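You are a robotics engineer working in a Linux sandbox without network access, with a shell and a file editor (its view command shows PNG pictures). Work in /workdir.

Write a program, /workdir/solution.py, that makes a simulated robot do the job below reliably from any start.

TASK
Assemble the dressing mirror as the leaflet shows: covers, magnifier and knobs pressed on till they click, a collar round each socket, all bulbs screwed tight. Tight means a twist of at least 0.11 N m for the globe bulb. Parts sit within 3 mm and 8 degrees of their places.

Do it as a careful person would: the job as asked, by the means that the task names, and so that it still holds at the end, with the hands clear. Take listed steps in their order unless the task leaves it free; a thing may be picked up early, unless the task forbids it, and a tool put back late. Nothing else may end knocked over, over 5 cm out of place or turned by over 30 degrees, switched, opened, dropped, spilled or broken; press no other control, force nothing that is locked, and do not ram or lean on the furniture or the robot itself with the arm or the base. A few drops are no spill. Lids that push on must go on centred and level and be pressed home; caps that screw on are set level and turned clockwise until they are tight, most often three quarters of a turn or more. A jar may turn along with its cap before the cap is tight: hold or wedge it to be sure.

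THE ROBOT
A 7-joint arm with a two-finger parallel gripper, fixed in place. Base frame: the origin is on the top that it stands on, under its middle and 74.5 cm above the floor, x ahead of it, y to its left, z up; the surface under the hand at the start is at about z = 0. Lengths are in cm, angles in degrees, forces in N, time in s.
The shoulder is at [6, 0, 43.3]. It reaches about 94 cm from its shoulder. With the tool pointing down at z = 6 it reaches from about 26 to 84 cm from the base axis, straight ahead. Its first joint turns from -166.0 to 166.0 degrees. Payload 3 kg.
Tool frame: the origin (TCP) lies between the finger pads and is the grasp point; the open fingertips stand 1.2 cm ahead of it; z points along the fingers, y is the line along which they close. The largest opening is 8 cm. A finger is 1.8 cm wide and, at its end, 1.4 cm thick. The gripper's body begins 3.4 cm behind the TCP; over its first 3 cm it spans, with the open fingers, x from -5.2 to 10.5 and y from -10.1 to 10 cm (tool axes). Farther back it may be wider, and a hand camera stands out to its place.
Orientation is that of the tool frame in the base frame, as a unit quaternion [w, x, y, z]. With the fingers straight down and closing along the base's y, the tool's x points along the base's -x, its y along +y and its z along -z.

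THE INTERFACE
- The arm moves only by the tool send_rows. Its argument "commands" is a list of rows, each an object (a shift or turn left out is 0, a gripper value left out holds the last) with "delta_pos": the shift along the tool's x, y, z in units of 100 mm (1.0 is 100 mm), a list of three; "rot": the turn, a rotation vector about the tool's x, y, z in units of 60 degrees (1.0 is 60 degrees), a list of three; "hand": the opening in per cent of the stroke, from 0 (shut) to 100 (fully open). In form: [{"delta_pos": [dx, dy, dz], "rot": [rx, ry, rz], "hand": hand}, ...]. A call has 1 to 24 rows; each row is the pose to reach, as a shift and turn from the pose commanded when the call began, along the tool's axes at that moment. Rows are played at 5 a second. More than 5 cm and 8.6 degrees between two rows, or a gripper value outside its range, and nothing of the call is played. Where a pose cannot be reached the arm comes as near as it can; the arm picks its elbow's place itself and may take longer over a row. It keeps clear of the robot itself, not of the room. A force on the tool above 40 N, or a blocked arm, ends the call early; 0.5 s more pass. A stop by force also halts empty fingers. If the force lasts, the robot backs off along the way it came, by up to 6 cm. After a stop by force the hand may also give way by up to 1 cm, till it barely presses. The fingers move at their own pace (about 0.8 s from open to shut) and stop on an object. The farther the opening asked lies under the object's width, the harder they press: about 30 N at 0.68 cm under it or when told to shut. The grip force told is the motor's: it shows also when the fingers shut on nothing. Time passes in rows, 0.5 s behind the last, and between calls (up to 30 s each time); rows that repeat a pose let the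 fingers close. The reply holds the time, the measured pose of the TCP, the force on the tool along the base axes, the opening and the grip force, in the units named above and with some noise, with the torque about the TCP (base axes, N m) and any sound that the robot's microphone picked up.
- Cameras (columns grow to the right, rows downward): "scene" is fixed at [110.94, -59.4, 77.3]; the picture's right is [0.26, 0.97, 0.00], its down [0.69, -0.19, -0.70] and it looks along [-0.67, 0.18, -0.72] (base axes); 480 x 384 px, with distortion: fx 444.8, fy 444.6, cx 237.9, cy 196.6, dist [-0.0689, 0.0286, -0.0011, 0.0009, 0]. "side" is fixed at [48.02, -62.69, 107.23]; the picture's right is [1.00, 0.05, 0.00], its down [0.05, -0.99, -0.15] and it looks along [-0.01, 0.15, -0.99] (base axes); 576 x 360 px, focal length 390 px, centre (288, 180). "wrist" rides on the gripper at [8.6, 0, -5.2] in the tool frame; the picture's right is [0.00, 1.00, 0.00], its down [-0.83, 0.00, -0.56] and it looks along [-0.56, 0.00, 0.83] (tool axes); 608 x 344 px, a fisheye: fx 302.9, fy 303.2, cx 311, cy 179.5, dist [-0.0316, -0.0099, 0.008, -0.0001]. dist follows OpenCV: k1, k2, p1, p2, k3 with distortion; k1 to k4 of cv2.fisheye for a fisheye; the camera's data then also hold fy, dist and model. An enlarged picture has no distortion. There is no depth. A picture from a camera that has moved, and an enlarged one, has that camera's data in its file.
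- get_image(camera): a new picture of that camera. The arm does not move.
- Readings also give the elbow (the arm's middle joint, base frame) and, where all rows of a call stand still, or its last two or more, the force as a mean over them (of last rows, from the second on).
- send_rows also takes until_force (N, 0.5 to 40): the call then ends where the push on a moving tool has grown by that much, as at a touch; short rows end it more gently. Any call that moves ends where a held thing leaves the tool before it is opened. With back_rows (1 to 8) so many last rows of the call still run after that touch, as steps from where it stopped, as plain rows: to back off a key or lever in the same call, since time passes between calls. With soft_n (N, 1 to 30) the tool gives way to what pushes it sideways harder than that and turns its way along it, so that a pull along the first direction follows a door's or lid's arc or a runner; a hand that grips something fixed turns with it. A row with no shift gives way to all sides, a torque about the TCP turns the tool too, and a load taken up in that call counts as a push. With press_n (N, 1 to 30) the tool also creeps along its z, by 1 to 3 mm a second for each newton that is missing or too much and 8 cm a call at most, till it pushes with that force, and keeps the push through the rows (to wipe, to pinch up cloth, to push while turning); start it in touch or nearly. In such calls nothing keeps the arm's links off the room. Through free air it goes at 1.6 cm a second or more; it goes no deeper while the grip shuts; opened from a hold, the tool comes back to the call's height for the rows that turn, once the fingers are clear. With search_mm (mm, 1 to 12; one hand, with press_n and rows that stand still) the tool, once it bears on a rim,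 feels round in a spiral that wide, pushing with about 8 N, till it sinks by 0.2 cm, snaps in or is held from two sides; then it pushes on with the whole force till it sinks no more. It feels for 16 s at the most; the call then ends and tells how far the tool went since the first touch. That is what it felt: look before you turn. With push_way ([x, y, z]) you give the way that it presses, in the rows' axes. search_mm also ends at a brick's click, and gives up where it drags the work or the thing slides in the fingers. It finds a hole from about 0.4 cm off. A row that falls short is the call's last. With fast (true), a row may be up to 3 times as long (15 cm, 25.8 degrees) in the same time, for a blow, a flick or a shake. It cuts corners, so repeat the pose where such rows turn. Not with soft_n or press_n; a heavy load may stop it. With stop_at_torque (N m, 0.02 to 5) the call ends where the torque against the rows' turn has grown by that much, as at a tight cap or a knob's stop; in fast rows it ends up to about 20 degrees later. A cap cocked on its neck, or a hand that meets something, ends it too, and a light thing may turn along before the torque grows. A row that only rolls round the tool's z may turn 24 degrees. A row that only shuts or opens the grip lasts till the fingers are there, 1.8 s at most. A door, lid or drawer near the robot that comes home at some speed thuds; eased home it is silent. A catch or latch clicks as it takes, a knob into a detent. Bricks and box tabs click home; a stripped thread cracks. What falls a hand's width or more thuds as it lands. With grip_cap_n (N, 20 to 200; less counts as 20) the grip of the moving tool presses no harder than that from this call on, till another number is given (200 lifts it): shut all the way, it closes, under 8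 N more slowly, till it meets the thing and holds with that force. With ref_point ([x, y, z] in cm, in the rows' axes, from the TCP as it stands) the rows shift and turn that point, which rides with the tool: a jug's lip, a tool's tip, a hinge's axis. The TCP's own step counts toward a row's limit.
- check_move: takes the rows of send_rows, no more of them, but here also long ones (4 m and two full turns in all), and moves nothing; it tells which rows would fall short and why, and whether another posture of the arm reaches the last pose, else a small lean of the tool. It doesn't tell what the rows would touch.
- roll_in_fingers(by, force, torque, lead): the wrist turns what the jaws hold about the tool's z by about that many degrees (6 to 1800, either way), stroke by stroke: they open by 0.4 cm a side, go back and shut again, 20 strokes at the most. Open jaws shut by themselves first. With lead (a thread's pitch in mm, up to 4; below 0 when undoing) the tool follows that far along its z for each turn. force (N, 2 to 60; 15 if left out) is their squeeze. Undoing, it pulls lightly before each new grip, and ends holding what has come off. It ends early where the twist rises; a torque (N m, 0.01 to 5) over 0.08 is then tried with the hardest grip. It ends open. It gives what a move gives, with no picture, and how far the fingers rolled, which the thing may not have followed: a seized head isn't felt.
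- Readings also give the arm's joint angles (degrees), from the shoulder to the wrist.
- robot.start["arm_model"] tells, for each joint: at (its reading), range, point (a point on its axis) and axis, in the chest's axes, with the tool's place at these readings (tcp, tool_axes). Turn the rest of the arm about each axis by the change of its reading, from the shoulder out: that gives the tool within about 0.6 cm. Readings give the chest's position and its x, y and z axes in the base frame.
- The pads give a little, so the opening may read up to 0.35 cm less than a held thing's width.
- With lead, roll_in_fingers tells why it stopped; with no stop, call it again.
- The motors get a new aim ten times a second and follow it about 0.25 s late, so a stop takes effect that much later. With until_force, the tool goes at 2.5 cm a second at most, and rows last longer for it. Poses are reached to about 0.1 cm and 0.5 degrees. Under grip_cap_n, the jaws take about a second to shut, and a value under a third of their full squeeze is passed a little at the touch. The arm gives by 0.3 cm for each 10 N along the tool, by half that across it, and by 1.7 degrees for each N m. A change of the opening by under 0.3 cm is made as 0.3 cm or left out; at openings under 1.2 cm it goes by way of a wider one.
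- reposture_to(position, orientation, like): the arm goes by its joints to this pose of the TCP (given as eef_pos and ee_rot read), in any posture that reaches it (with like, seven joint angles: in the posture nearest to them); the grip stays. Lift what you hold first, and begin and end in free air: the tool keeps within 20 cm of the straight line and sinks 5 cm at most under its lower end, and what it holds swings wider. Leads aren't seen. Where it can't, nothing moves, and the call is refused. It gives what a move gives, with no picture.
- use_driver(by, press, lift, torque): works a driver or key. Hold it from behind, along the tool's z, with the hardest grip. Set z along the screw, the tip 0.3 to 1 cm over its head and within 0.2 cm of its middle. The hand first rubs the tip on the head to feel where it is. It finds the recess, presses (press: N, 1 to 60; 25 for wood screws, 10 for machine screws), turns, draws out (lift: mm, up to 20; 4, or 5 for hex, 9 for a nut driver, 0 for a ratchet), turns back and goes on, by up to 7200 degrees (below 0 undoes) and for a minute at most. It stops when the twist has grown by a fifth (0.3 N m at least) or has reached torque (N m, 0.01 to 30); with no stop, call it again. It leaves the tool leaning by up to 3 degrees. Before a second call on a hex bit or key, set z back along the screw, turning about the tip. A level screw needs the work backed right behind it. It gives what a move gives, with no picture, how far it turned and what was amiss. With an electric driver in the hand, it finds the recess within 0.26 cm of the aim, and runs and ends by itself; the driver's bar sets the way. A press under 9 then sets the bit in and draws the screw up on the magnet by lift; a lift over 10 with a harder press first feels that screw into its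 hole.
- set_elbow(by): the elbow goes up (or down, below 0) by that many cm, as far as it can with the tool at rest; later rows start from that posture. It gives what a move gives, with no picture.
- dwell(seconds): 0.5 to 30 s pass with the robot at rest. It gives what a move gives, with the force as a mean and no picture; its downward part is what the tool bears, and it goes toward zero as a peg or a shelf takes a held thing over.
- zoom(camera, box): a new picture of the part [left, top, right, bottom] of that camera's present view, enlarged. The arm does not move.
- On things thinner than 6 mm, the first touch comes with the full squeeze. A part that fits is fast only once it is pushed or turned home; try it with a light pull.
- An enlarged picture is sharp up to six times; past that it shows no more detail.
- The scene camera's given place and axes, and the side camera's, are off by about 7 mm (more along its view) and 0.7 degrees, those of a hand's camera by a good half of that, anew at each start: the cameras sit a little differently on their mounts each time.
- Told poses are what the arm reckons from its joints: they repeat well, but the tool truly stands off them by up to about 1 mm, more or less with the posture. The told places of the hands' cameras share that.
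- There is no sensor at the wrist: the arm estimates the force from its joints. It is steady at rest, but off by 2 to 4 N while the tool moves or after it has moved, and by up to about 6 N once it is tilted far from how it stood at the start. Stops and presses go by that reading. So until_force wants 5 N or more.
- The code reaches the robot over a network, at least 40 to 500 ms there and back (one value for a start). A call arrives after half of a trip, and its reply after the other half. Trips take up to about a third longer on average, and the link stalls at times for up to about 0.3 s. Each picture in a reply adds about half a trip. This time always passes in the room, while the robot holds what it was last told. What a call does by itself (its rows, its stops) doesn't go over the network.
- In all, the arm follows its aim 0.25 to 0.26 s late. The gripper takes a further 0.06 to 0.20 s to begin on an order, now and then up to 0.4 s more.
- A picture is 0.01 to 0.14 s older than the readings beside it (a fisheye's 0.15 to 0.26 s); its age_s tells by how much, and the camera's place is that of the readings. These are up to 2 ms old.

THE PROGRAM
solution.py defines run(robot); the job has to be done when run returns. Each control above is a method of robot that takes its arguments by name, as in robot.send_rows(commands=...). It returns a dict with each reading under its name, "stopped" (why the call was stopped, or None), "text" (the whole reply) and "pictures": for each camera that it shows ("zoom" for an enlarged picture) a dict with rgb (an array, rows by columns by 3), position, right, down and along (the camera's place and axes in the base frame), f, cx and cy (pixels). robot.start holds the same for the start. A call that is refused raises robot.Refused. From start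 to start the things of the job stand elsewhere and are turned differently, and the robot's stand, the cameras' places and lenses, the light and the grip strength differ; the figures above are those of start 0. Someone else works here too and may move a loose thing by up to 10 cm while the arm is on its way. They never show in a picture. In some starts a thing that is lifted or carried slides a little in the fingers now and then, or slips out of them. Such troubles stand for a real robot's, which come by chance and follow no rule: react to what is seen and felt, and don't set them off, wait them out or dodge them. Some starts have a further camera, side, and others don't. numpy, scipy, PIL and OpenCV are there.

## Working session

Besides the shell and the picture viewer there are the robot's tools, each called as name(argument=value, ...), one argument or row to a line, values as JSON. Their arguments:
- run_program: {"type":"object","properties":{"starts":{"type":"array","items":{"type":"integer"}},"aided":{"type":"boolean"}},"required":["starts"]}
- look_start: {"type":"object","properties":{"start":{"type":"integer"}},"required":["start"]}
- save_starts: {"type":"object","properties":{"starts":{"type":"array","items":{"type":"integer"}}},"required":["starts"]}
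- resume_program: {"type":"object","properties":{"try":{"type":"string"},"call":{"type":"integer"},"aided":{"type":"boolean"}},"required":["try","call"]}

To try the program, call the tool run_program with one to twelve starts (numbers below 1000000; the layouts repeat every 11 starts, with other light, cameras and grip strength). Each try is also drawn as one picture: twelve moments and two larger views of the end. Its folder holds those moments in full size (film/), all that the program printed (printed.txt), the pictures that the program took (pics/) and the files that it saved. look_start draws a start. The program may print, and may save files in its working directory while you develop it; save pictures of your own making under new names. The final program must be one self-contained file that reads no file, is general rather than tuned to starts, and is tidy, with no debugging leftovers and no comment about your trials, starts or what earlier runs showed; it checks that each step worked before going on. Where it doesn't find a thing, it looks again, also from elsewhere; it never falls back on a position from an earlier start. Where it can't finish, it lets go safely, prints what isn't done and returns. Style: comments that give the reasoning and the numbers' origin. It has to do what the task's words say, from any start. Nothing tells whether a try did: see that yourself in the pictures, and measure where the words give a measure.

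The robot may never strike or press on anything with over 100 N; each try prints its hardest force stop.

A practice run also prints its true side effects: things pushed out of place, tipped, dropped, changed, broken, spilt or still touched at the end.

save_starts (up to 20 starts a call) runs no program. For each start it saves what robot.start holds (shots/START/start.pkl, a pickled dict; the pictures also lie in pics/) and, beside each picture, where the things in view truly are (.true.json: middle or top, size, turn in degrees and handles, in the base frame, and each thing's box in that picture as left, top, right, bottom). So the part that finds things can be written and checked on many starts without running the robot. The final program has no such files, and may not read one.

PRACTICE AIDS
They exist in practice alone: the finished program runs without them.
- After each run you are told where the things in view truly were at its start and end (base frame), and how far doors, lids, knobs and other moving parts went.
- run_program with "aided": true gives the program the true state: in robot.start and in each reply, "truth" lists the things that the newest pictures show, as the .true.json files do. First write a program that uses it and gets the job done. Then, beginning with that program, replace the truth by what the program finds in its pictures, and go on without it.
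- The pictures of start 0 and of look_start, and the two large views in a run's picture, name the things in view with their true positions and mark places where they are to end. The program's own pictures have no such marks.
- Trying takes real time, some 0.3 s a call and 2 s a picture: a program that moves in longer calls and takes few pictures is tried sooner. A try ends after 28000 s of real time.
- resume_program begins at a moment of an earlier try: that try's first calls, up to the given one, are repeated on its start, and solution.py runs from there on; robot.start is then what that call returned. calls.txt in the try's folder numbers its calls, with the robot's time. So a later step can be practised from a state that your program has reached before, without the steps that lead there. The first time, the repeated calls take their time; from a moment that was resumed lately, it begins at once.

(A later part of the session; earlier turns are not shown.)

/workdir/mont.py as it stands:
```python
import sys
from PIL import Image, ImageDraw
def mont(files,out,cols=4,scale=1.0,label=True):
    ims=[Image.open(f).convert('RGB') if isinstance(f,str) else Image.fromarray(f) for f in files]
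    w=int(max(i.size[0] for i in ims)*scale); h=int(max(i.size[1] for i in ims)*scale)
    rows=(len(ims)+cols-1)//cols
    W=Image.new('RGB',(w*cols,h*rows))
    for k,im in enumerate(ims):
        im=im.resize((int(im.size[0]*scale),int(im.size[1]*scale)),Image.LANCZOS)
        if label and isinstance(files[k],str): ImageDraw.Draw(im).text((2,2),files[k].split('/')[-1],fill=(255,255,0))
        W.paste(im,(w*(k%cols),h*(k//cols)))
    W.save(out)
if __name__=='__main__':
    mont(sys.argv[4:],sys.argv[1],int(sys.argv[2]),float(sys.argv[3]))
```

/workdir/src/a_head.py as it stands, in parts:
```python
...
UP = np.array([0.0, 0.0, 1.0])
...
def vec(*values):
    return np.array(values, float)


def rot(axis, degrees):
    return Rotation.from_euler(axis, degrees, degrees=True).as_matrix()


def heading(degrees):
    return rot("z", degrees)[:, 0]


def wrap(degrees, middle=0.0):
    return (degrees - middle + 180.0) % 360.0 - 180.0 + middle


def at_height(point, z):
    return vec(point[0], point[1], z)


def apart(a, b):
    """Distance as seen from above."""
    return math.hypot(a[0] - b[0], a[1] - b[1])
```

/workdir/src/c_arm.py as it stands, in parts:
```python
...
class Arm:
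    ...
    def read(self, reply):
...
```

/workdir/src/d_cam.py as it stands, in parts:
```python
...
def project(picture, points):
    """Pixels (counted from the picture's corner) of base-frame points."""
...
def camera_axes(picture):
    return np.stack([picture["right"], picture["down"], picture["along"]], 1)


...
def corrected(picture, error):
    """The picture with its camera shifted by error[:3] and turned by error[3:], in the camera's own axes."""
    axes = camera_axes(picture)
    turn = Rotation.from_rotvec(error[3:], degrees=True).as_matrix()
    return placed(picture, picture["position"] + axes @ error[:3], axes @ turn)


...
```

View /workdir/pics/v2.png

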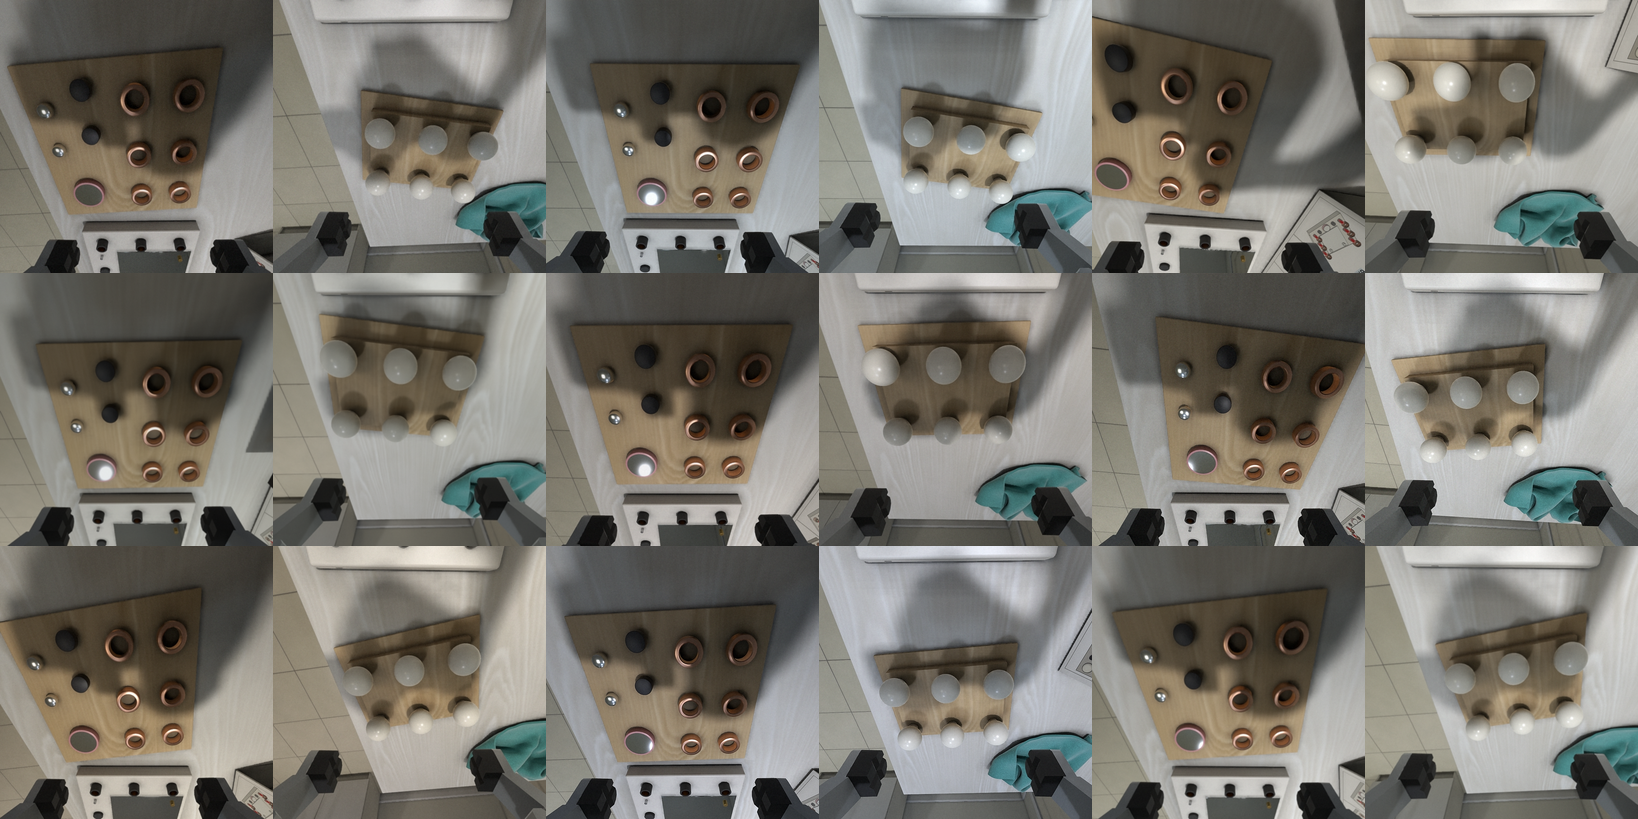

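View /workdir/pics/v3.png

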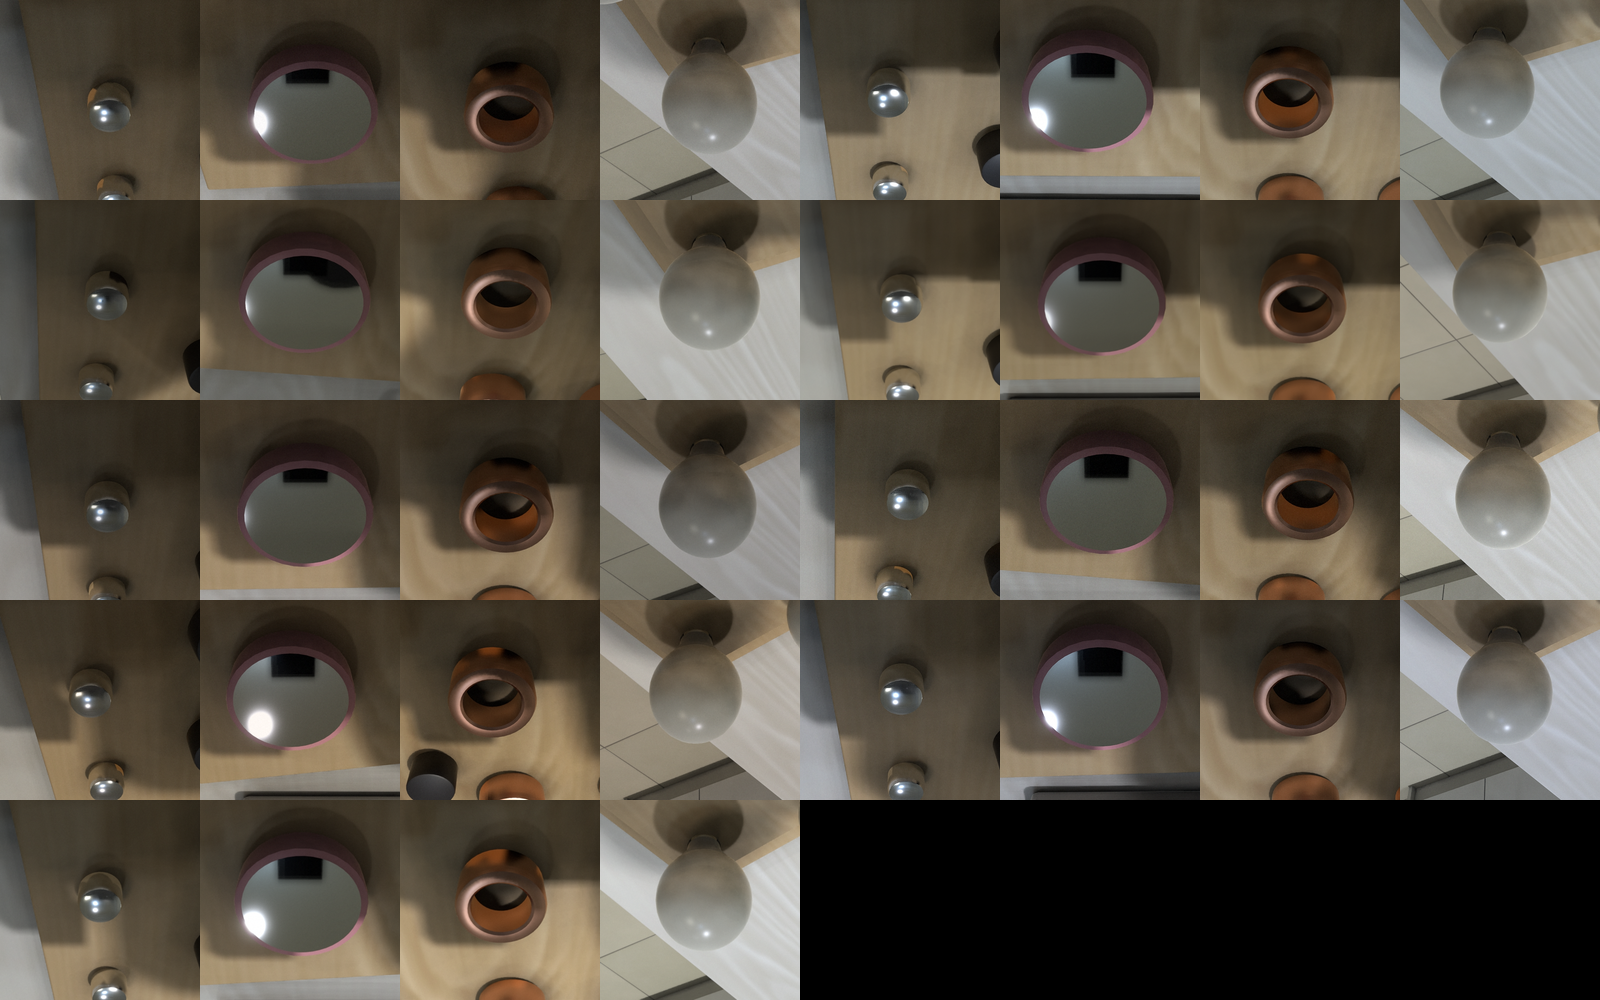

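```bash
cd /workdir && cat > dev/t0.py <<'E'
import sys,pickle,time; sys.path.insert(0,'/workdir')
from mont import mont
for f in ('a_head','c_arm','d_cam'): exec(open(f'/workdir/src/{f}.py').read())
np.set_printoptions(precision=2,suppress=True,linewidth=170)
def unit(v): return v/np.maximum(np.linalg.norm(v,axis=-1,keepdims=True),1e-9)
def outline(picture,profile,feet,axis=UP,count=32):
    heights,radii=np.array(profile,np.float32).T
    middle=heights.mean(); axis=axis.astype(np.float32)
    rays=(feet+axis*middle-picture['position']).astype(np.float32)
    dist=np.linalg.norm(rays,axis=1)[:,None,None]; rays=rays[:,None]/dist
    right=unit(np.cross(picture['down'].astype(np.float32),rays))
    a=(np.arange(count,dtype=np.float32)[:,None]+.5)*2*np.pi/count
    flat=np.cos(a)*right+np.sin(a)*np.cross(rays,right); n=flat
    for last in (0,1):
        along=(n@axis)[...,None]
        reach=(heights-middle)*along+radii*np.sqrt(np.maximum(1-along**2,0))
        if not last: n=unit(flat-rays*reach.max(-1,keepdims=True)/dist)
    k=reach.argmax(-1)[...,None]
    pts=feet[:,None]+heights[k]*axis+radii[k]*unit(n-along*axis)
    return project(picture,pts),unit(np.stack([n@picture['right'],n@picture['down']],-1))
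def draw(pic,items,col=(0,255,0)):
    im=pic['rgb'].copy()
    for prof,foot in items:
        for u in outline(pic,prof,np.array([foot],float),count=32)[0][0]-.5:
            if abs(u).max()<2000: cv2.circle(im,(int(u[0]*16),int(u[1]*16)),14,col,-1,cv2.LINE_AA,4)
    return im
def load(s): return pickle.load(open(f'/workdir/runs/010_start{s}/shots.pkl','rb'))
STARTS=(0,1,2,3,4,5,6,7,8,10)
E
cat > dev/t1.py <<'E'
exec(open('/workdir/dev/t0.py').read())
d=load(0); S=d['shots']
print({k:(v if k!='rgb' else 0) for k,v in S[0].items()})
def chroma(rgb):
    l=np.log(cv2.GaussianBlur(rgb.astype(np.float32),(0,0),1.2)+4)
    l=l-l.mean(2,keepdims=True); return np.clip(128+l*300,0,255).astype(np.uint8)
L=[]
for s in (0,4):
    S=load(s)['shots']
    L+=[chroma(S[i]['rgb']) for i in (4,5,7,10,15)]
mont(L,'pics/v4.png',5,0.52)
E
python3 dev/t1.py
```

```text
{'position': array([ 31.58, -38.48,  27.21]), 'right': array([-0.,  1.,  0.]), 'down': array([0.83, 0.  , 0.56]), 'along': array([ 0.56,  0.  , -0.83]), 'f': 566.1, 'cx': 306.6, 'cy': 447.3, 'age_s': 0.196, 'rgb': 0, 'tool': (array([ 40.2 , -38.52,  21.97]), array([[-1.,  0., -0.],
       [-0.,  1.,  0.],
       [ 0.,  0., -1.]]), 8.01), 'tag': 'cal0'}
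```

View /workdir/pics/v4.png

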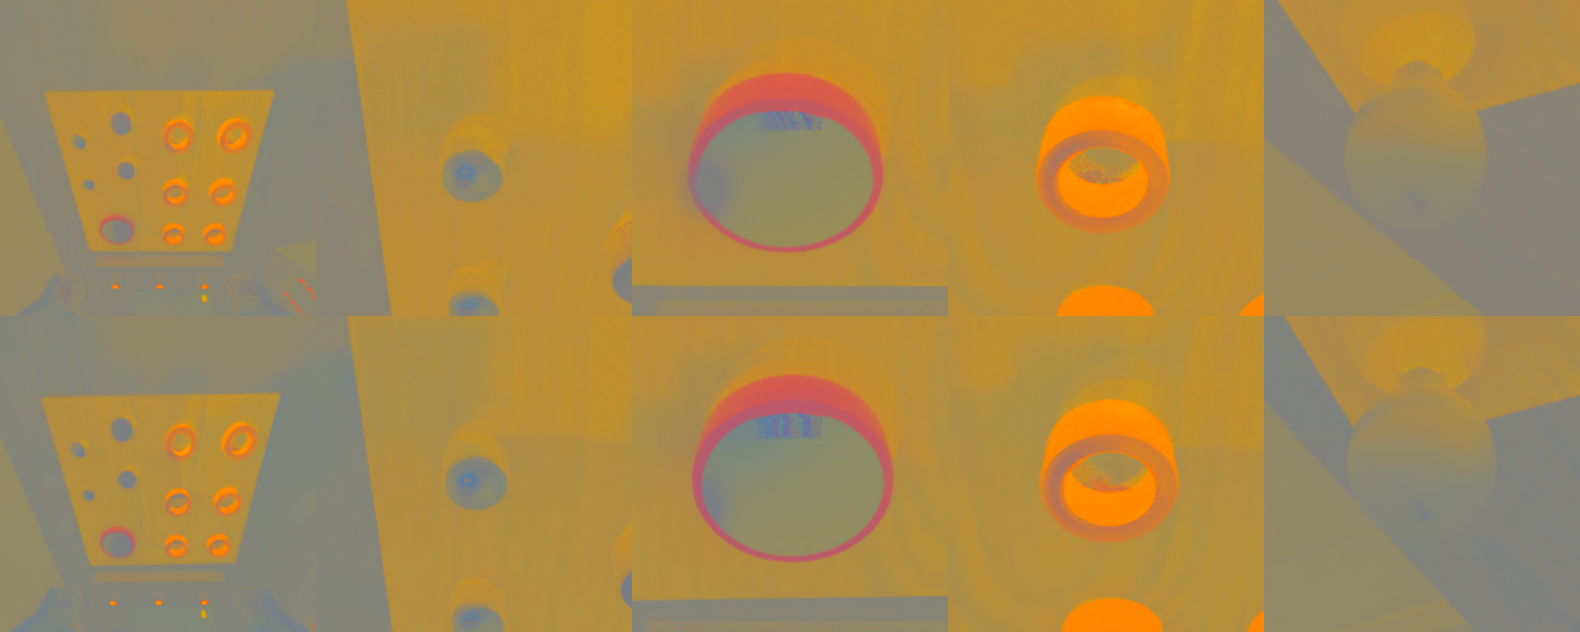

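```bash
cd /workdir && cat > src/b_parts.py <<'E'


# ------------------------------------------------------------------------------------------ the parts

# Weights on the logarithms of red, green and blue. Those that sum to zero are blind to shadows.
DARK = ((-0.33, -0.33, -0.33),)
RED = ((2.0, -2.0, 0.0),)
PINK = ((1.0, -2.0, 1.0),)
ANY_COLOUR = ((0.6, 0.6, 0.6), (3.0, 0.0, -3.0))


@dataclass(frozen=True)
class Contour:
    """The outline of a turned shape, given as rings (height over the foot, radius)."""
    rings: tuple
    tint: tuple
    sign: int = 1           # 1: the inside has more of the tint, -1: less, 0: either


@dataclass(frozen=True)
class Kind:
    name: str
    contours: tuple

    @property
    def radius(self):
        return max(radius for _, radius in self.contours[0].rings)

    @property
    def height(self):
        return self.contours[0].rings[-1][0]


GLOBE, GLOBE_HEIGHT = 2.25, 5.05        # a bulb's radius, and its middle over its foot
GLOBE_RINGS = tuple((GLOBE_HEIGHT + GLOBE * math.sin(a), GLOBE * math.cos(a)) for a in np.radians(range(-60, 91, 10)))

COVER = Kind("cover", (Contour(((0.0, 0.9), (0.88, 0.9), (1.1, 0.82), (1.2, 0.66)), ANY_COLOUR, 0),))
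MAGNIFIER = Kind("magnifier", (Contour(((0.0, 2.6), (1.3, 2.6)), PINK), Contour(((1.29, 2.3),), PINK, -1)))
KNOB = Kind("knob", (Contour(((0.0, 1.2), (1.33, 1.2), (1.5, 1.12)), DARK),))
COLLAR = Kind("collar", (Contour(((0.0, 1.8), (1.35, 1.8), (1.6, 1.62)), RED), Contour(((1.6, 1.29),), ANY_COLOUR, 0)))
BULB = Kind("bulb", (Contour(GLOBE_RINGS, ANY_COLOUR, 0),))
SOCKET = Kind("socket", (Contour(((0.0, 1.1), (1.7, 1.1), (1.8, 1.0)), DARK),))
BOSS = Kind("boss", (Contour(((0.0, 1.2), (0.57, 1.2)), DARK),))
E
cat > src/e_see.py <<'E'


# ------------------------------------------------------------------------------------------ outlines

def unit(vectors):
    return vectors / np.maximum(np.linalg.norm(vectors, axis=-1, keepdims=True), 1e-9)


def outline(picture, rings, feet, axis, count):
    """For a turned shape at each of `feet`: `count` pixels round its outline, and the outward normals there."""
    heights, radii = np.array(rings, np.float32).T
    middle, axis = heights.mean(), axis.astype(np.float32)
    rays = (feet + middle * axis - picture["position"]).astype(np.float32)[:, None]
    distance = np.linalg.norm(rays, axis=-1, keepdims=True)
    rays /= distance
    right = unit(np.cross(picture["down"].astype(np.float32), rays))
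    angles = (np.arange(count, dtype=np.float32)[:, None] + 0.5) * 2 * np.pi / count
    square = np.cos(angles) * right + np.sin(angles) * np.cross(rays, right)

    def extents(normals):
        along = (normals @ axis)[..., None]
        return along, (heights - middle) * along + radii * np.sqrt(np.maximum(1 - along ** 2, 0))

    # Each outline point is where a plane through the camera touches the shape.
    normals = unit(square - rays * extents(square)[1].max(-1, keepdims=True) / distance)
    along, extent = extents(normals)
    ring = extent.argmax(-1)[..., None]
    points = feet[:, None] + heights[ring] * axis + radii[ring] * unit(normals - along * axis)
    return project(picture, points), unit(normals @ camera_axes(picture)[:, :2].astype(np.float32))


def edges(picture, tint, blur):
    """The tint's gradients, scaled so that a clear edge counts nearly 1 on its crest whatever its contrast."""
    known = picture.setdefault("edges", {})
    if (tint, blur) not in known:
        logs = np.log(picture["rgb"].astype(np.float32) + 5.0) @ np.array(tint, np.float32).T
        logs = cv2.GaussianBlur(logs, (0, 0), blur) * (blur * math.sqrt(2 * math.pi) / 8)
        steps = np.dstack([cv2.Sobel(logs, -1, 1, 0), cv2.Sobel(logs, -1, 0, 1)])
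        reach = 2 * round(2 * blur) + 1
        crest = cv2.dilate(np.linalg.norm(steps, axis=2), np.ones((reach, reach), np.uint8))
        known[tint, blur] = steps / (crest[..., None] + FAINT)
    return known[tint, blur]


FAINT = 0.1


def match(picture, kind, feet, blur, axis=UP, count=32):
    """How well the kind's outlines lie on the picture's edges at each of `feet`, up to 1; `blur` is in cm."""
    scale = picture["f"] / max((feet.mean(0) - picture["position"]) @ picture["along"], 5.0)
    blur = max(round(2 * blur * scale) / 2, 1.0)
    total = 0.0
    for contour in kind.contours:
        pixels, normals = outline(picture, contour.rings, feet, axis, count)
        steps = cv2.remap(edges(picture, contour.tint, blur), (pixels - 0.5).astype(np.float32), None, cv2.INTER_LINEAR)
        dx, dy = np.split(steps, 2, axis=-1)
        nx, ny = normals[..., :1], normals[..., 1:]
        across, along = dx * nx + dy * ny, np.linalg.norm(dx * ny - dy * nx, axis=-1)
        across = -contour.sign * across[..., 0] if contour.sign else np.linalg.norm(across, axis=-1)
        total += (across - along).mean(1)
    return total / len(kind.contours)


def grid(middle, half, step):
    offsets = step * np.arange(-math.ceil(half / step), math.ceil(half / step) + 1)
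    x, y = np.meshgrid(offsets, offsets)
    return middle + np.stack([x, y, np.zeros_like(x)], -1)


def locate(pictures, kind, near, half, axis=UP):
    """The foot, within `half` of `near` and at its height, where the kind fits all the pictures best, and the fit."""
    for step, blur in ((0.12, 0.1), (0.04, 0.04), (0.0125, 0.02)):
        feet = grid(near, half, step).reshape(-1, 3)
        fits = np.mean([match(picture, kind, feet, blur, axis, 48) for picture in pictures], 0)
        near, half = feet[fits.argmax()], 2 * step
    return near, float(fits.max())
E
cat > dev/t0.py <<'E'
import sys,pickle,time; sys.path.insert(0,'/workdir')
from mont import mont
for f in ('a_head','b_parts','c_arm','d_cam','e_see'): exec(open(f'/workdir/src/{f}.py').read())
np.set_printoptions(precision=2,suppress=True,linewidth=170)
def draw(pic,items,col=(0,255,0)):
    im=pic['rgb'].copy()
    for it in items:
        kind,foot=it[:2]; ax=it[2] if len(it)>2 else UP
        for c in kind.contours:
          for u in outline(pic,c.rings,np.array([foot],float),ax,32)[0][0]-.5:
            if abs(u).max()<2000: cv2.circle(im,(int(u[0]*16),int(u[1]*16)),14,col,-1,cv2.LINE_AA,4)
    return im
def load(s): return pickle.load(open(f'/workdir/runs/010_start{s}/shots.pkl','rb'))
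STARTS=(0,1,2,3,4,5,6,7,8,10)
SOCK=[(x,y,2.8) for x in (-10.5,10.5) for y in (-7.8,0,7.8)]
E
cat > dev/t2.py <<'E'
exec(open('/workdir/dev/t0.py').read())
cal={}
for s in STARTS:
    d=load(s); S=d['shots'][:4]; f=[t for t in d['truth'] if 'frame' in t['name']][0]
    x=np.r_[f['centre'][:2],f['yaw'],np.zeros(6)]; x0=x.copy(); t0=time.time()
    for it,half in enumerate((1.2,0.4)):
        obs=[]
        fp=lambda x,l: at_height(x[:2],0)+np.array(l)@rot('z',x[2]).T
        for p in S:
            pic=corrected(p,x[3:])
            for kind,l in [(SOCKET,l) for l in SOCK]+[(BOSS,(0,-8.6,2.8))]:
                foot,sc=locate([pic],kind,fp(x,l),half)
                h=UP*kind.height/2
                if sc>0.55: obs.append((p,np.array(l)+h,project(pic,foot+h),sc))
        def res(x):
            r=[(project(corrected(p,x[3:]),fp(x,l))-u)/p['f']*1000 for p,l,u,_ in obs]
            return np.concatenate(r+[x[3:]*2.5])
        r=least_squares(res,x,loss='soft_l1'); x=r.x
    cal[s]=x
    print(s,len(obs),'score',np.mean([o[3] for o in obs]).round(2),'res mrad',np.median(abs(r.fun)).round(2),abs(r.fun[:-6]).max().round(2),'frame err',x[:3]-x0[:3],'cam',x[3:],round(time.time()-t0,1))
pickle.dump(cal,open('dev/cal.pkl','wb'))
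E
python3 dev/t2.py
```

```text
0 22 score 0.68 res mrad 0.39 1.56 frame err [-0.06  0.01  0.34] cam [ 0.29 -0.19 -0.84 -0.22 -0.42 -0.21] 0.7
1 25 score 0.71 res mrad 0.76 4.12 frame err [ 0.03 -0.    0.12] cam [-0.32 -0.21  0.09 -0.39 -0.24  0.04] 0.8
2 25 score 0.74 res mrad 0.44 2.87 frame err [ 0.03 -0.04 -0.27] cam [ 0.5   0.48  0.09  0.03  0.03 -0.13] 0.7
3 25 score 0.72 res mrad 0.51 6.19 frame err [-0.08 -0.05  0.22] cam [-0.2  -0.02  0.53 -0.48 -0.08 -0.53] 0.7
4 25 score 0.7 res mrad 0.54 4.2 frame err [-0.09 -0.01  0.01] cam [-0.09  0.21 -0.36 -0.01  0.58  0.21] 0.7
5 24 score 0.74 res mrad 0.47 1.92 frame err [0.07 0.02 0.17] cam [-0.29 -0.06  0.64 -0.12  0.31  0.12] 0.7
6 24 score 0.77 res mrad 0.76 6.46 frame err [ 0.03 -0.06 -0.91] cam [-0.14  0.28  0.26  0.16 -0.19  0.33] 0.7
7 25 score 0.73 res mrad 0.68 2.78 frame err [ 0.02 -0.01 -0.58] cam [ 0.13  0.31 -0.33  0.23  0.48  0.34] 0.7
8 25 score 0.77 res mrad 0.88 5.63 frame err [-0.07  0.1   0.22] cam [ 0.1   0.49  0.39 -0.03 -0.24  0.2 ] 0.8
10 25 score 0.7 res mrad 0.75 5.01 frame err [ 0.06 -0.03 -0.43] cam [-0.17  0.25  0.18  0.34  0.03 -0.03] 0.7
```

```bash
cd /workdir && cat > dev/t3.py <<'E'
exec(open('/workdir/dev/t0.py').read())
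cal=pickle.load(open('dev/cal.pkl','rb')); K=dict(cover=COVER,mag=MAGNIFIER,knob=KNOB,collar=COLLAR,bulb=BULB)
R={k:[] for k in K}; ims=[]
for s in STARTS:
    for i,p in enumerate(load(s)['shots']):
        if p['tag'] not in K: continue
        pic=corrected(p,cal[s][3:]); k=K[p['tag']]; at=at_height(p['at'],0.8)
        ray=(at+UP*k.height*.7-pic['position']); ray=ray/ray[2]
        foot,sc=locate([pic],k,at,1.0)
        zs=np.arange(-1.2,1.21,.2); ss=[locate([pic],k,foot+ray*z,.2)[1] for z in zs]
        e=pic['tool'][1].T@(foot-at)
        R[p['tag']].append([e[0],e[1],sc,zs[np.argmax(ss)],max(ss),ss[2],ss[10]])
        if s in (0,5) and i in (5,7,8,10,15): ims.append(draw(pic,[(k,foot)])[100:500,100:500])
for k,v in R.items():
    v=np.array(v); print(k,'mean',v.mean(0),'\n   sd',v.std(0),'\n   min',v.min(0),'\n   max',v.max(0))
mont(ims,'pics/v5.png',5,0.8)
E
python3 dev/t3.py
```

```text
cover mean [-0.02  0.01  0.62 -0.    0.62  0.39  0.29] 
   sd [0.06 0.05 0.03 0.   0.03 0.03 0.02] 
   min [-0.16 -0.11  0.56 -0.    0.56  0.35  0.26] 
   max [ 0.07  0.1   0.66 -0.    0.66  0.45  0.34]
mag mean [-0.02 -0.    0.45 -0.    0.45  0.11  0.05] 
   sd [0.06 0.07 0.02 0.   0.02 0.02 0.01] 
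   min [-0.16 -0.09  0.4  -0.    0.4   0.08  0.03] 
   max [ 0.04  0.14  0.48 -0.    0.48  0.15  0.07]
knob mean [-0.07 -0.03  0.65 -0.05  0.65  0.26  0.23] 
   sd [0.2  0.21 0.16 0.22 0.15 0.07 0.06] 
   min [-0.87 -0.91  0.01 -1.    0.03 -0.01 -0.01] 
   max [ 0.13  0.09  0.75 -0.    0.75  0.31  0.28]
collar mean [-0.01 -0.    0.56 -0.    0.56  0.28  0.27] 
   sd [0.07 0.04 0.04 0.   0.04 0.02 0.04] 
   min [-0.12 -0.08  0.49 -0.    0.49  0.25  0.16] 
   max [ 0.13  0.09  0.62 -0.    0.62  0.33  0.33]
bulb mean [-0.03 -0.02  0.55  0.01  0.56  0.27  0.19] 
   sd [0.07 0.09 0.11 0.08 0.1  0.03 0.02] 
   min [-0.19 -0.21  0.35 -0.2   0.41  0.21  0.15] 
   max [0.12 0.18 0.76 0.2  0.76 0.34 0.26]
```

View /workdir/pics/v5.png

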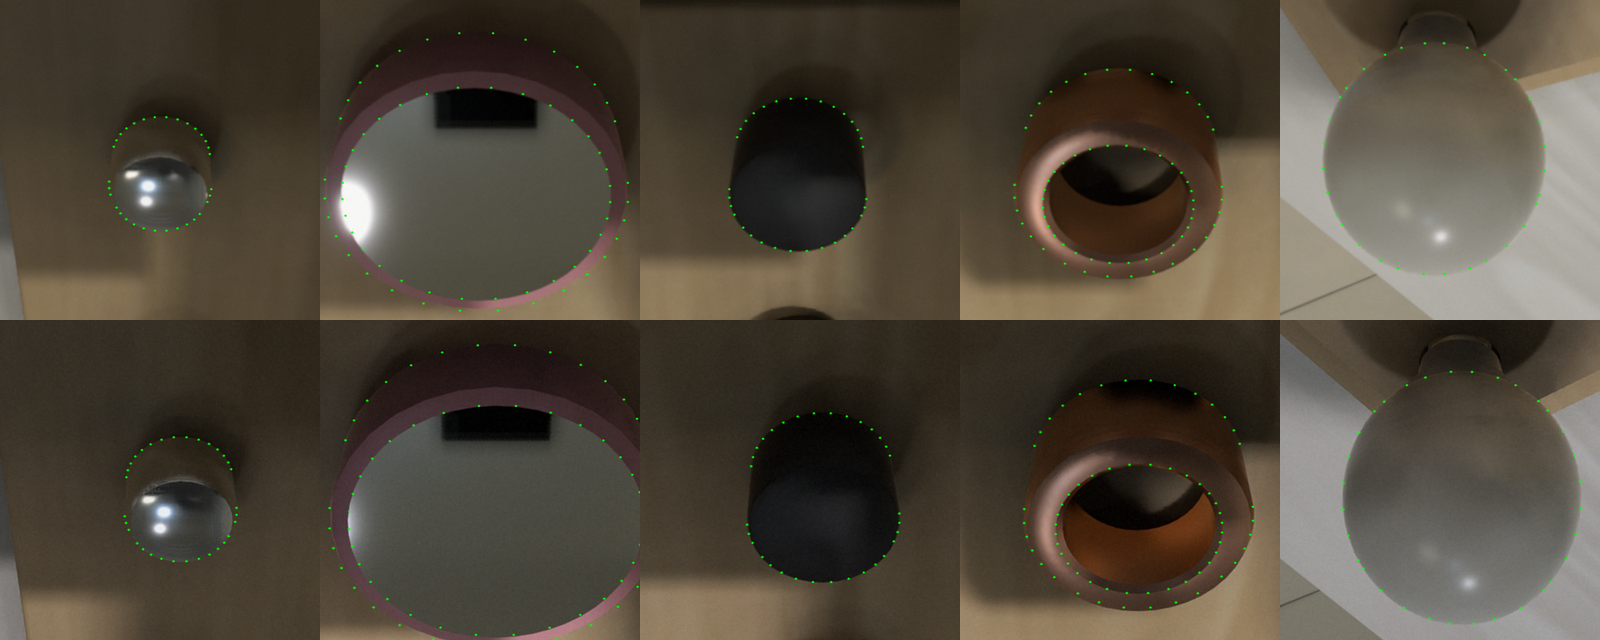

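```bash
cd /workdir && cat > dev/t4.py <<'E'
exec(open('/workdir/dev/t0.py').read())
from scipy.optimize import minimize
cal=pickle.load(open('dev/cal.pkl','rb'))
D={s:load(s) for s in (0,2,4,5,8)}
def pics(tag): return [(corrected(p,cal[s][3:]),at_height(p['at'],.8)) for s,d in D.items() for p in d['shots'] if p['tag']==tag][:8]
def socks(L): return [(corrected(p,cal[s][3:]),at_height(cal[s],0)+rot('z',cal[s][2])@vec(*l)) for s,d in D.items() for p in d['shots'][:1] for l in L]
def tune(name,make,x,P):
    x=np.array(x,float)
    for r in range(2):
        F=[(p,locate([p],make(x),a,.4)[0]) for p,a in P]
        def cost(x): return -np.mean([match(p,make(x),grid(f,.02,.02).reshape(-1,3),.02,UP,64).max() for p,f in F])
        c0=cost(x); res=minimize(cost,x,method='Nelder-Mead',options=dict(maxfev=120,initial_simplex=np.vstack([x,x+np.eye(len(x))*-.04]))); x=res.x
    print(name,x,round(c0,3),round(res.fun,3))
C=Contour
tune('mag',lambda x:Kind('',(C(((0,x[0]),(x[1],x[0]),(1.3,x[2])),PINK),C(((x[3],x[4]),),PINK,-1))),[2.6,1.1,2.5,1.29,2.3],pics('mag'))
tune('collar',lambda x:Kind('',(C(((0,x[0]),(x[1],x[0]),(1.6,x[2])),RED),C(((x[3],x[4]),),ANY_COLOUR,0))),[1.8,1.35,1.62,1.6,1.27],pics('collar'))
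tune('cover',lambda x:Kind('',(C(((0,x[0]),(x[1],x[0]),(1.1,x[2]),(1.2,x[3])),ANY_COLOUR,0),)),[.9,.88,.82,.66],pics('cover'))
tune('knob',lambda x:Kind('',(C(((0,x[0]),(x[1],x[0]),(1.5,x[2])),DARK),)),[1.2,1.33,1.12],pics('knob'))
tune('socket',lambda x:Kind('',(C(((0,x[0]),(x[1],x[0]),(1.8,x[2])),DARK),)),[1.1,1.7,1.0],socks(SOCK[1:5]))
tune('mouth',lambda x:Kind('',(C(((x[0],x[1]),),((2.,0.,-2.),)),)),[1.8,.75],socks(SOCK[:3]))
tune('boss',lambda x:Kind('',(C(((0,x[0]),(x[1],x[0])),DARK),)),[1.2,.57],socks([(0,-8.6,2.8)]))
E
time python3 dev/t4.py; ls runs/006_start9/pics | head -50; ls runs/005_start9/pics | wc -l
```

```text
mag [2.6  1.13 2.54 1.32 2.3 ] -0.612 -0.614
collar [1.81 1.31 1.69 1.59 1.29] -0.653 -0.655
cover [0.9  0.53 0.82 0.65] -0.667 -0.667
knob [1.19 1.4  1.14] -0.751 -0.751
socket [1.09 1.65 0.92] -0.754 -0.755
mouth [1.74 0.8 ] -0.79 -0.801
boss [1.17 0.62] -0.761 -0.761
000_scene.json
000_scene.png
000_side.json
000_side.png
000_wrist.json
000_wrist.png
020_zoom.json
020_zoom.png
039_zoom.json
039_zoom.png
059_zoom.json
059_zoom.png
077_zoom.json
077_zoom.png
094_zoom.json
094_zoom.png
109_zoom.json
109_zoom.png
116_zoom.json
116_zoom.png
117_zoom.json
117_zoom.png
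118_zoom.json
118_zoom.png
121_zoom.json
121_zoom.png
124_zoom.json
124_zoom.png
48
real	0m7.527s
user	0m7.208s
sys	0m0.468s
```

```bash
cd /workdir && python3 - <<'E'
import re
s=open('src/b_parts.py').read()
i=s.index('COVER = Kind')
s=s[:i]+'''COVER = Kind("cover", (Contour(((0.0, 0.9), (0.7, 0.9), (1.1, 0.82), (1.2, 0.66)), ANY_COLOUR, 0),))
MAGNIFIER = Kind("magnifier", (Contour(((0.0, 2.6), (1.15, 2.6), (1.3, 2.52)), PINK), Contour(((1.3, 2.3),), PINK, -1)))
KNOB = Kind("knob", (Contour(((0.0, 1.2), (1.35, 1.2), (1.5, 1.12)), DARK),))
COLLAR = Kind("collar", (Contour(((0.0, 1.8), (1.35, 1.8), (1.6, 1.66)), RED), Contour(((1.6, 1.3),), ANY_COLOUR, 0)))
BULB = Kind("bulb", (Contour(GLOBE_RINGS, ANY_COLOUR, 0),))
SOCKET = Kind("socket", (Contour(((0.0, 1.1), (1.65, 1.1), (1.8, 0.95)), DARK),))
MOUTH = Kind("socket's mouth", (Contour(((1.75, 0.8),), YELLOW),))
BOSS = Kind("boss", (Contour(((0.0, 1.2), (0.6, 1.2)), DARK),))
'''
s=s.replace('ANY_COLOUR = (','YELLOW = ((2.0, 0.0, -2.0),)\nANY_COLOUR = (')
open('src/b_parts.py','w').write(s)
E
cat > dev/t5.py <<'E'
exec(open('/workdir/dev/t0.py').read())
cal=pickle.load(open('dev/cal.pkl','rb')); K=dict(cover=COVER,mag=MAGNIFIER,knob=KNOB,collar=COLLAR,bulb=BULB); N=dict(cover=2,mag=1,knob=2,collar=6,bulb=6)
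def peaks(pic,kind,mid,half,n):
    G=grid(mid,half,0.2); sh=G.shape[:2]; F=G.reshape(-1,3)
    sc=np.concatenate([match(pic,kind,c,0.1,UP,20) for c in np.array_split(F,1+len(F)//8000)]).reshape(sh).astype(np.float32)
    pk=(sc==cv2.dilate(sc,np.ones((11,11),np.uint8)))&(sc>.15)
    o=np.argsort(-sc[pk])[:n]
    out=[(*locate([pic],kind,f,.2),c) for f,c in zip(G[pk][o],sc[pk][o])]
    return sorted(out,key=lambda t:-t[1])
ims=[]
for s in STARTS:
    S=load(s)['shots']; x=cal[s]; t0=time.time(); line=''
    for idx,l,ks in ((4,-27,('cover','mag','knob','collar')),(12,31,('bulb',))):
        pic=corrected(S[idx],x[3:]); mid=at_height(x,.8)+heading(x[2])*l; it=[];bad=[]
        for k in ks:
            P=peaks(pic,K[k],mid,17,N[k]+4); n=N[k]
            line+=f'{k} {P[n-1][1]:.2f}/{P[n][1] if len(P)>n else 0:.2f} ({P[n-1][2]:.2f}/{max([p[2] for p in P[n:]]+[0]):.2f}) ' if len(P)>=n else k+' few '
            it+=[(K[k],p[0]) for p in P[:n]]; bad+=[(K[k],p[0]) for p in P[n:n+1]]
        if s in(0,3,6): ims.append(draw(dict(pic,rgb=draw(pic,it)),bad,(255,0,0)))
    print(s,line,round(time.time()-t0,1))
mont(ims,'pics/v6.png',3,0.85)
E
python3 dev/t5.py
```

```text
0 cover 0.48/0.44 (0.43/0.43) mag 0.47/0.00 (0.48/0.00) knob 0.52/0.47 (0.57/0.46) collar 0.42/0.19 (0.42/0.19) bulb 0.35/0.28 (0.35/0.27)  1.3
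1 cover 0.47/0.47 (0.41/0.45) mag 0.53/0.00 (0.53/0.00) knob 0.56/0.48 (0.47/0.54) collar 0.40/0.17 (0.46/0.18) bulb 0.38/0.26 (0.37/0.25)  1.3
2 cover 0.46/0.44 (0.39/0.44) mag 0.53/0.00 (0.47/0.00) knob 0.53/0.48 (0.57/0.50) collar 0.44/0.22 (0.46/0.26) bulb 0.39/0.25 (0.43/0.26)  1.3
3 cover 0.43/0.43 (0.46/0.48) mag 0.57/0.00 (0.58/0.00) knob 0.61/0.60 (0.57/0.63) collar 0.42/0.15 (0.43/0.17) bulb 0.29/0.26 (0.31/0.27)  1.2
4 cover 0.48/0.47 (0.44/0.47) mag 0.49/0.00 (0.50/0.00) knob 0.54/0.51 (0.51/0.58) collar 0.44/0.22 (0.42/0.22) bulb 0.38/0.31 (0.34/0.32)  1.2
5 cover 0.47/0.47 (0.51/0.45) mag 0.53/0.00 (0.48/0.00) knob 0.52/0.47 (0.47/0.44) collar 0.44/0.20 (0.46/0.20) bulb 0.44/0.31 (0.46/0.33)  1.2
6 cover 0.44/0.43 (0.40/0.45) mag 0.55/0.00 (0.55/0.00) knob 0.56/0.45 (0.35/0.46) collar 0.46/0.21 (0.46/0.24) bulb 0.37/0.28 (0.35/0.26)  1.2
7 cover 0.49/0.48 (0.52/0.40) mag 0.52/0.00 (0.48/0.00) knob 0.66/0.58 (0.58/0.49) collar 0.45/0.21 (0.41/0.22) bulb 0.38/0.24 (0.31/0.27)  1.2
8 cover 0.42/0.41 (0.39/0.46) mag 0.56/0.00 (0.56/0.00) knob 0.50/0.46 (0.48/0.45) collar 0.49/0.17 (0.44/0.16) bulb 0.39/0.25 (0.30/0.24)  1.2
10 cover 0.48/0.46 (0.49/0.44) mag 0.51/0.00 (0.52/0.00) knob 0.56/0.48 (0.44/0.47) collar 0.43/0.19 (0.49/0.20) bulb 0.35/0.29 (0.31/0.25)  1.2
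```

View /workdir/pics/v6.png

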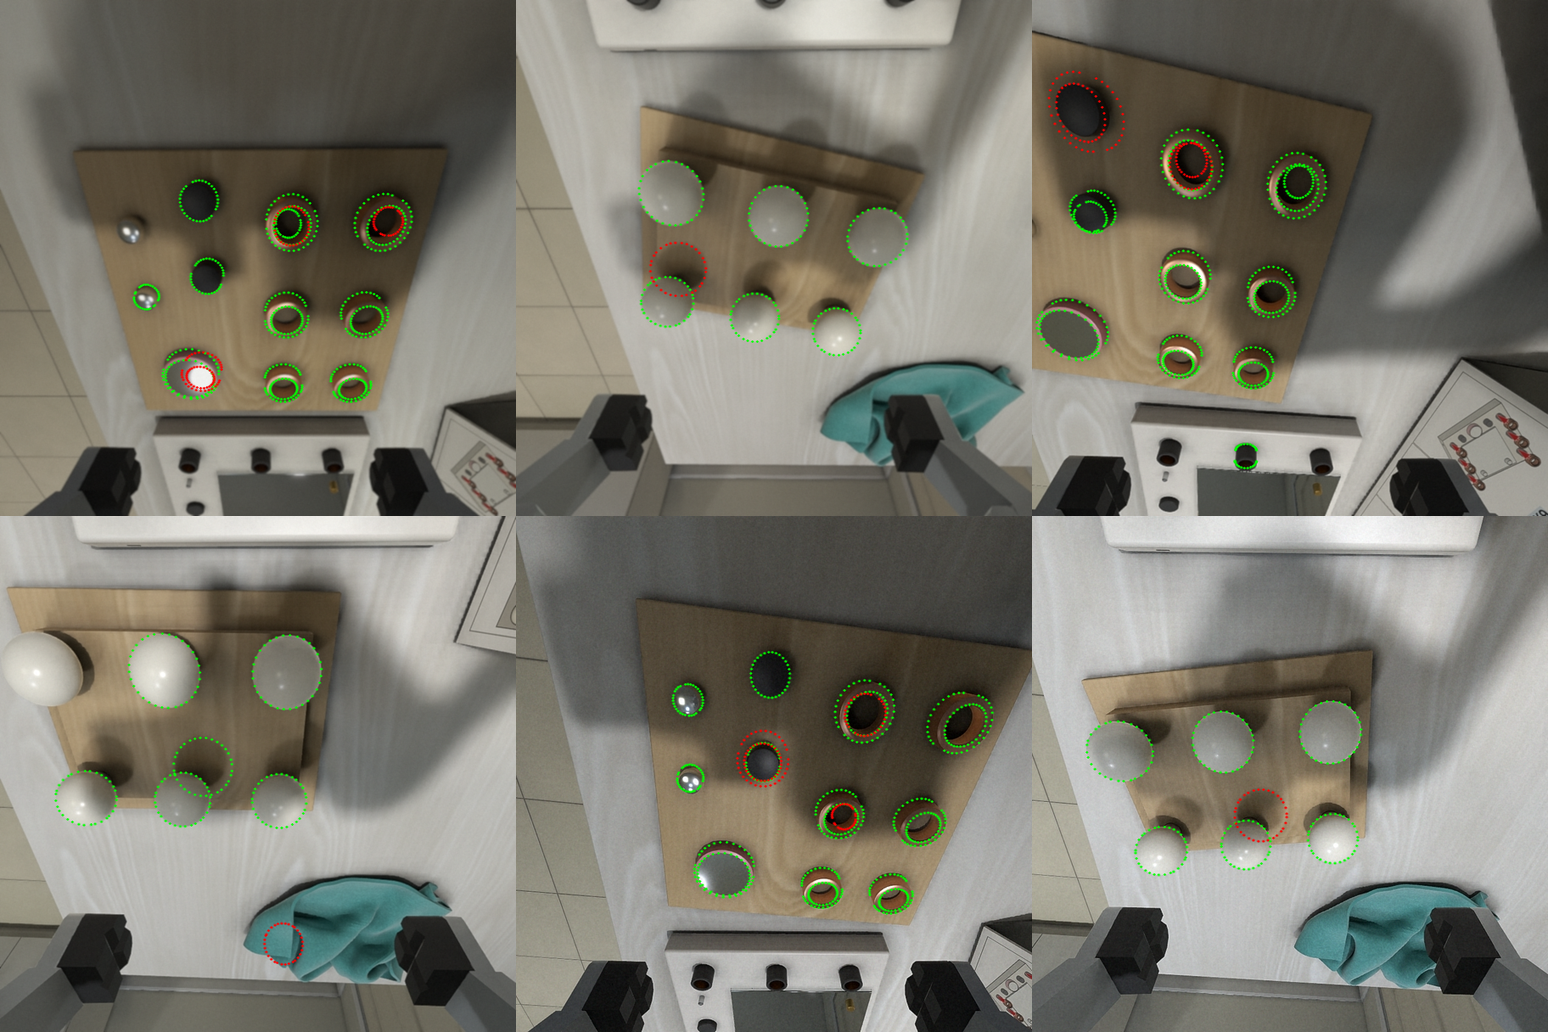

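```bash
cd /workdir && cat > dev/t6.py <<'E'
exec(open('/workdir/dev/t0.py').read())
import json,glob
def fit_map(picture,kind,feet,blur):
    flat=feet.reshape(-1,3); fits=np.zeros(len(flat),np.float32)
    px=project(picture,flat+UP*kind.height/2); seen=np.flatnonzero(((px>0)&(px<picture['rgb'].shape[1::-1])).all(1))
    for part in np.array_split(seen,1+len(seen)//8000):
        if len(part): fits[part]=match(picture,kind,flat[part],blur,UP,16)
    return fits.reshape(feet.shape[:2])
def search(pic,middle,half,step):
    L=[(SOCKET,l) for l in SOCK]+[(BOSS,(0,-8.6,2.8))]
    G=grid(at_height(middle,2.8),half+15,step); m=round(15/step); n=G.shape[0]-2*m
    maps={k:cv2.dilate(fit_map(pic,k,G,step/2),np.ones((3,3),np.uint8)) for k in (SOCKET,BOSS)}
    R=[]
    for yaw in range(0,360,2):
        t=0
        for k,l in L:
            x,y=np.round(rot('z',yaw)@vec(*l)/step).astype(int)[:2]+m
            t=t+maps[k][y:y+n,x:x+n]
        i=np.unravel_index(t.argmax(),t.shape); R.append((t[i]/7,yaw,G[m+i[0],m+i[1]]))
    R.sort(key=lambda r:-r[0]); b=R[0]
    flip=max(r[0] for r in R if abs(wrap(r[1]-b[1]))>170); other=max([r[0] for r in R if apart(r[2],b[2])>5]+[0])
    return b,flip,other
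for s in range(11):
    st=pickle.load(open(f'shots/{s}/start.pkl','rb'))
    for cam in ('scene','side'):
        if cam not in st['pictures']: continue
        T=json.load(open(glob.glob(f'shots/{s}/**/*scene.true.json',recursive=True)[0])); T=T if isinstance(T,list) else T['things']
        f=[t for t in T if 'frame' in t['name']][0]; t0=time.time()
        b,flip,other=search(st['pictures'][cam],vec(30,0,0),65,0.4)
        print(s,cam,round(b[0],2),round(flip,2),round(other,2),'err',(b[2]-vec(*f['centre']))[:2],wrap(b[1]-f['yaw']),f['centre'][:2],f['yaw'],np.array(st['eef_pos']),round(time.time()-t0,1))
E
python3 dev/t6.py
```

```text
0 scene 0.67 0.56 0.25 err [ 0.  -0.7] 0.0 [43.2, -38.5] 0.0 [ 33.36 -34.56  25.65] 1.0
0 side 0.53 0.44 0.29 err [-0.4 -0.3] 0.0 [43.2, -38.5] 0.0 [ 33.36 -34.56  25.65] 0.7
1 scene 0.6 0.52 0.24 err [ 0.9 -1.4] 1.0 [39.9, -40.2] -3.0 [ 52.65 -11.87  28.76] 1.2
1 side 0.54 0.41 0.24 err [ 0.1 -0.2] -1.0 [39.9, -40.2] -3.0 [ 52.65 -11.87  28.76] 1.0
2 scene 0.59 0.5 0.25 err [ 0.3 -0.5] 0.0 [38.9, -40.3] 0.0 [47.99 -7.17 26.88] 1.1
2 side 0.55 0.45 0.27 err [-0.1 -0.1] 0.0 [38.9, -40.3] 0.0 [47.99 -7.17 26.88] 0.8
3 scene 0.67 0.58 0.25 err [0.2 0.7] 0.0 [51.0, 18.9] 48.0 [47.31 10.75 28.78] 1.1
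3 side 0.45 0.31 0.31 err [ 0.6 -0.1] 0.0 [51.0, 18.9] 48.0 [47.31 10.75 28.78] 0.9
4 scene 0.59 0.5 0.32 err [-1.6  1. ] -1.0 [34.4, 43.8] 89.0 [46.8  12.61 29.32] 1.3
4 side 0.47 0.38 0.2 err [0.8 0.2] -1.0 [34.4, 43.8] 89.0 [46.8  12.61 29.32] 0.6
5 scene 0.58 0.49 0.24 err [-2.1 -1.1] 0.0 [44.9, -38.5] 2.0 [ 36.76 -31.95  28.53] 1.0
5 side 0.6 0.53 0.22 err [ 0.7 -0.7] 0.0 [44.9, -38.5] 2.0 [ 36.76 -31.95  28.53] 0.9
6 scene 0.64 0.56 0.28 err [-0.2 -0.7] -2.0 [44.6, -33.3] 6.0 [ 49.19 -23.84  24.7 ] 1.1
6 side 0.66 0.61 0.25 err [ 0.2 -0.3] -2.0 [44.6, -33.3] 6.0 [ 49.19 -23.84  24.7 ] 0.8
7 scene 0.6 0.48 0.22 err [-2.3  0. ] 0.0 [39.9, -39.6] -8.0 [ 25.15 -42.73  32.29] 1.1
7 side 0.59 0.51 0.25 err [0.1 0. ] -2.0 [39.9, -39.6] -8.0 [ 25.15 -42.73  32.29] 0.9
8 scene 0.63 0.54 0.22 err [-0.2 -2.3] 0.0 [38.6, -38.1] -2.0 [ 35.64 -29.09  33.23] 0.9
8 side 0.57 0.49 0.2 err [-0.6 -0.7] 2.0 [38.6, -38.1] -2.0 [ 35.64 -29.09  33.23] 1.3
9 scene 0.64 0.55 0.26 err [-0.6 -0.1] -2.0 [43.8, -31.1] 4.0 [ 11.99 -49.37  30.96] 1.2
9 side 0.61 0.51 0.28 err [-0.6  0.3] 0.0 [43.8, -31.1] 4.0 [ 11.99 -49.37  30.96] 1.0
10 scene 0.6 0.51 0.22 err [-0.7  0.4] -1.0 [39.9, -40.4] -5.0 [ 13.88 -36.87  30.15] 1.1
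10 side 0.47 0.38 0.26 err [-0.3 -0.4] -1.0 [39.9, -40.4] -5.0 [ 13.88 -36.87  30.15] 0.8
```

```bash
cd /workdir && cat > dev/t7.py <<'E'
exec(open('/workdir/dev/t0.py').read())
cal=pickle.load(open('dev/cal.pkl','rb'))
ims=[]
for s,i,zt in ((0,2,-3.6),(0,1,-3.6)):
    p=load(s)['shots'][i]; pic=corrected(p,cal[s][3:]); P,A,w=p['tool']
    g=np.arange(-13,13,.035); X,Y=np.meshgrid(g,g,indexing='ij')
    W=P+np.stack([X,Y,np.full_like(X,zt)],-1)@A.T; W[...,2]=6.4-W[...,2]
    uv=(project(pic,W)-.5).astype(np.float32); im=cv2.remap(pic['rgb'],uv,None,cv2.INTER_CUBIC)
    im=np.clip(im*1.8,0,255).astype(np.uint8)
    for v in (-10,-5,0,5,10):
        k=int((v+13)/.035); im[k,::6]=(255,0,0); im[::6,k]=(255,0,0)
    ims.append(im)
mont(ims,'pics/v7.png',2,0.9)
E
python3 dev/t7.py; ls runs/006_start9/film | head -3; ls runs/010_start3/film
```

```text
00_0s.png
01_12s.png
02_30s.png
00_0s.png
01_8s.png
02_8s.png
03_15s.png
04_21s.png
05_21s.png
06_26s.png
07_26s.png
08_32s.png
09_39s.png
10_39s.png
11_44s.png
```

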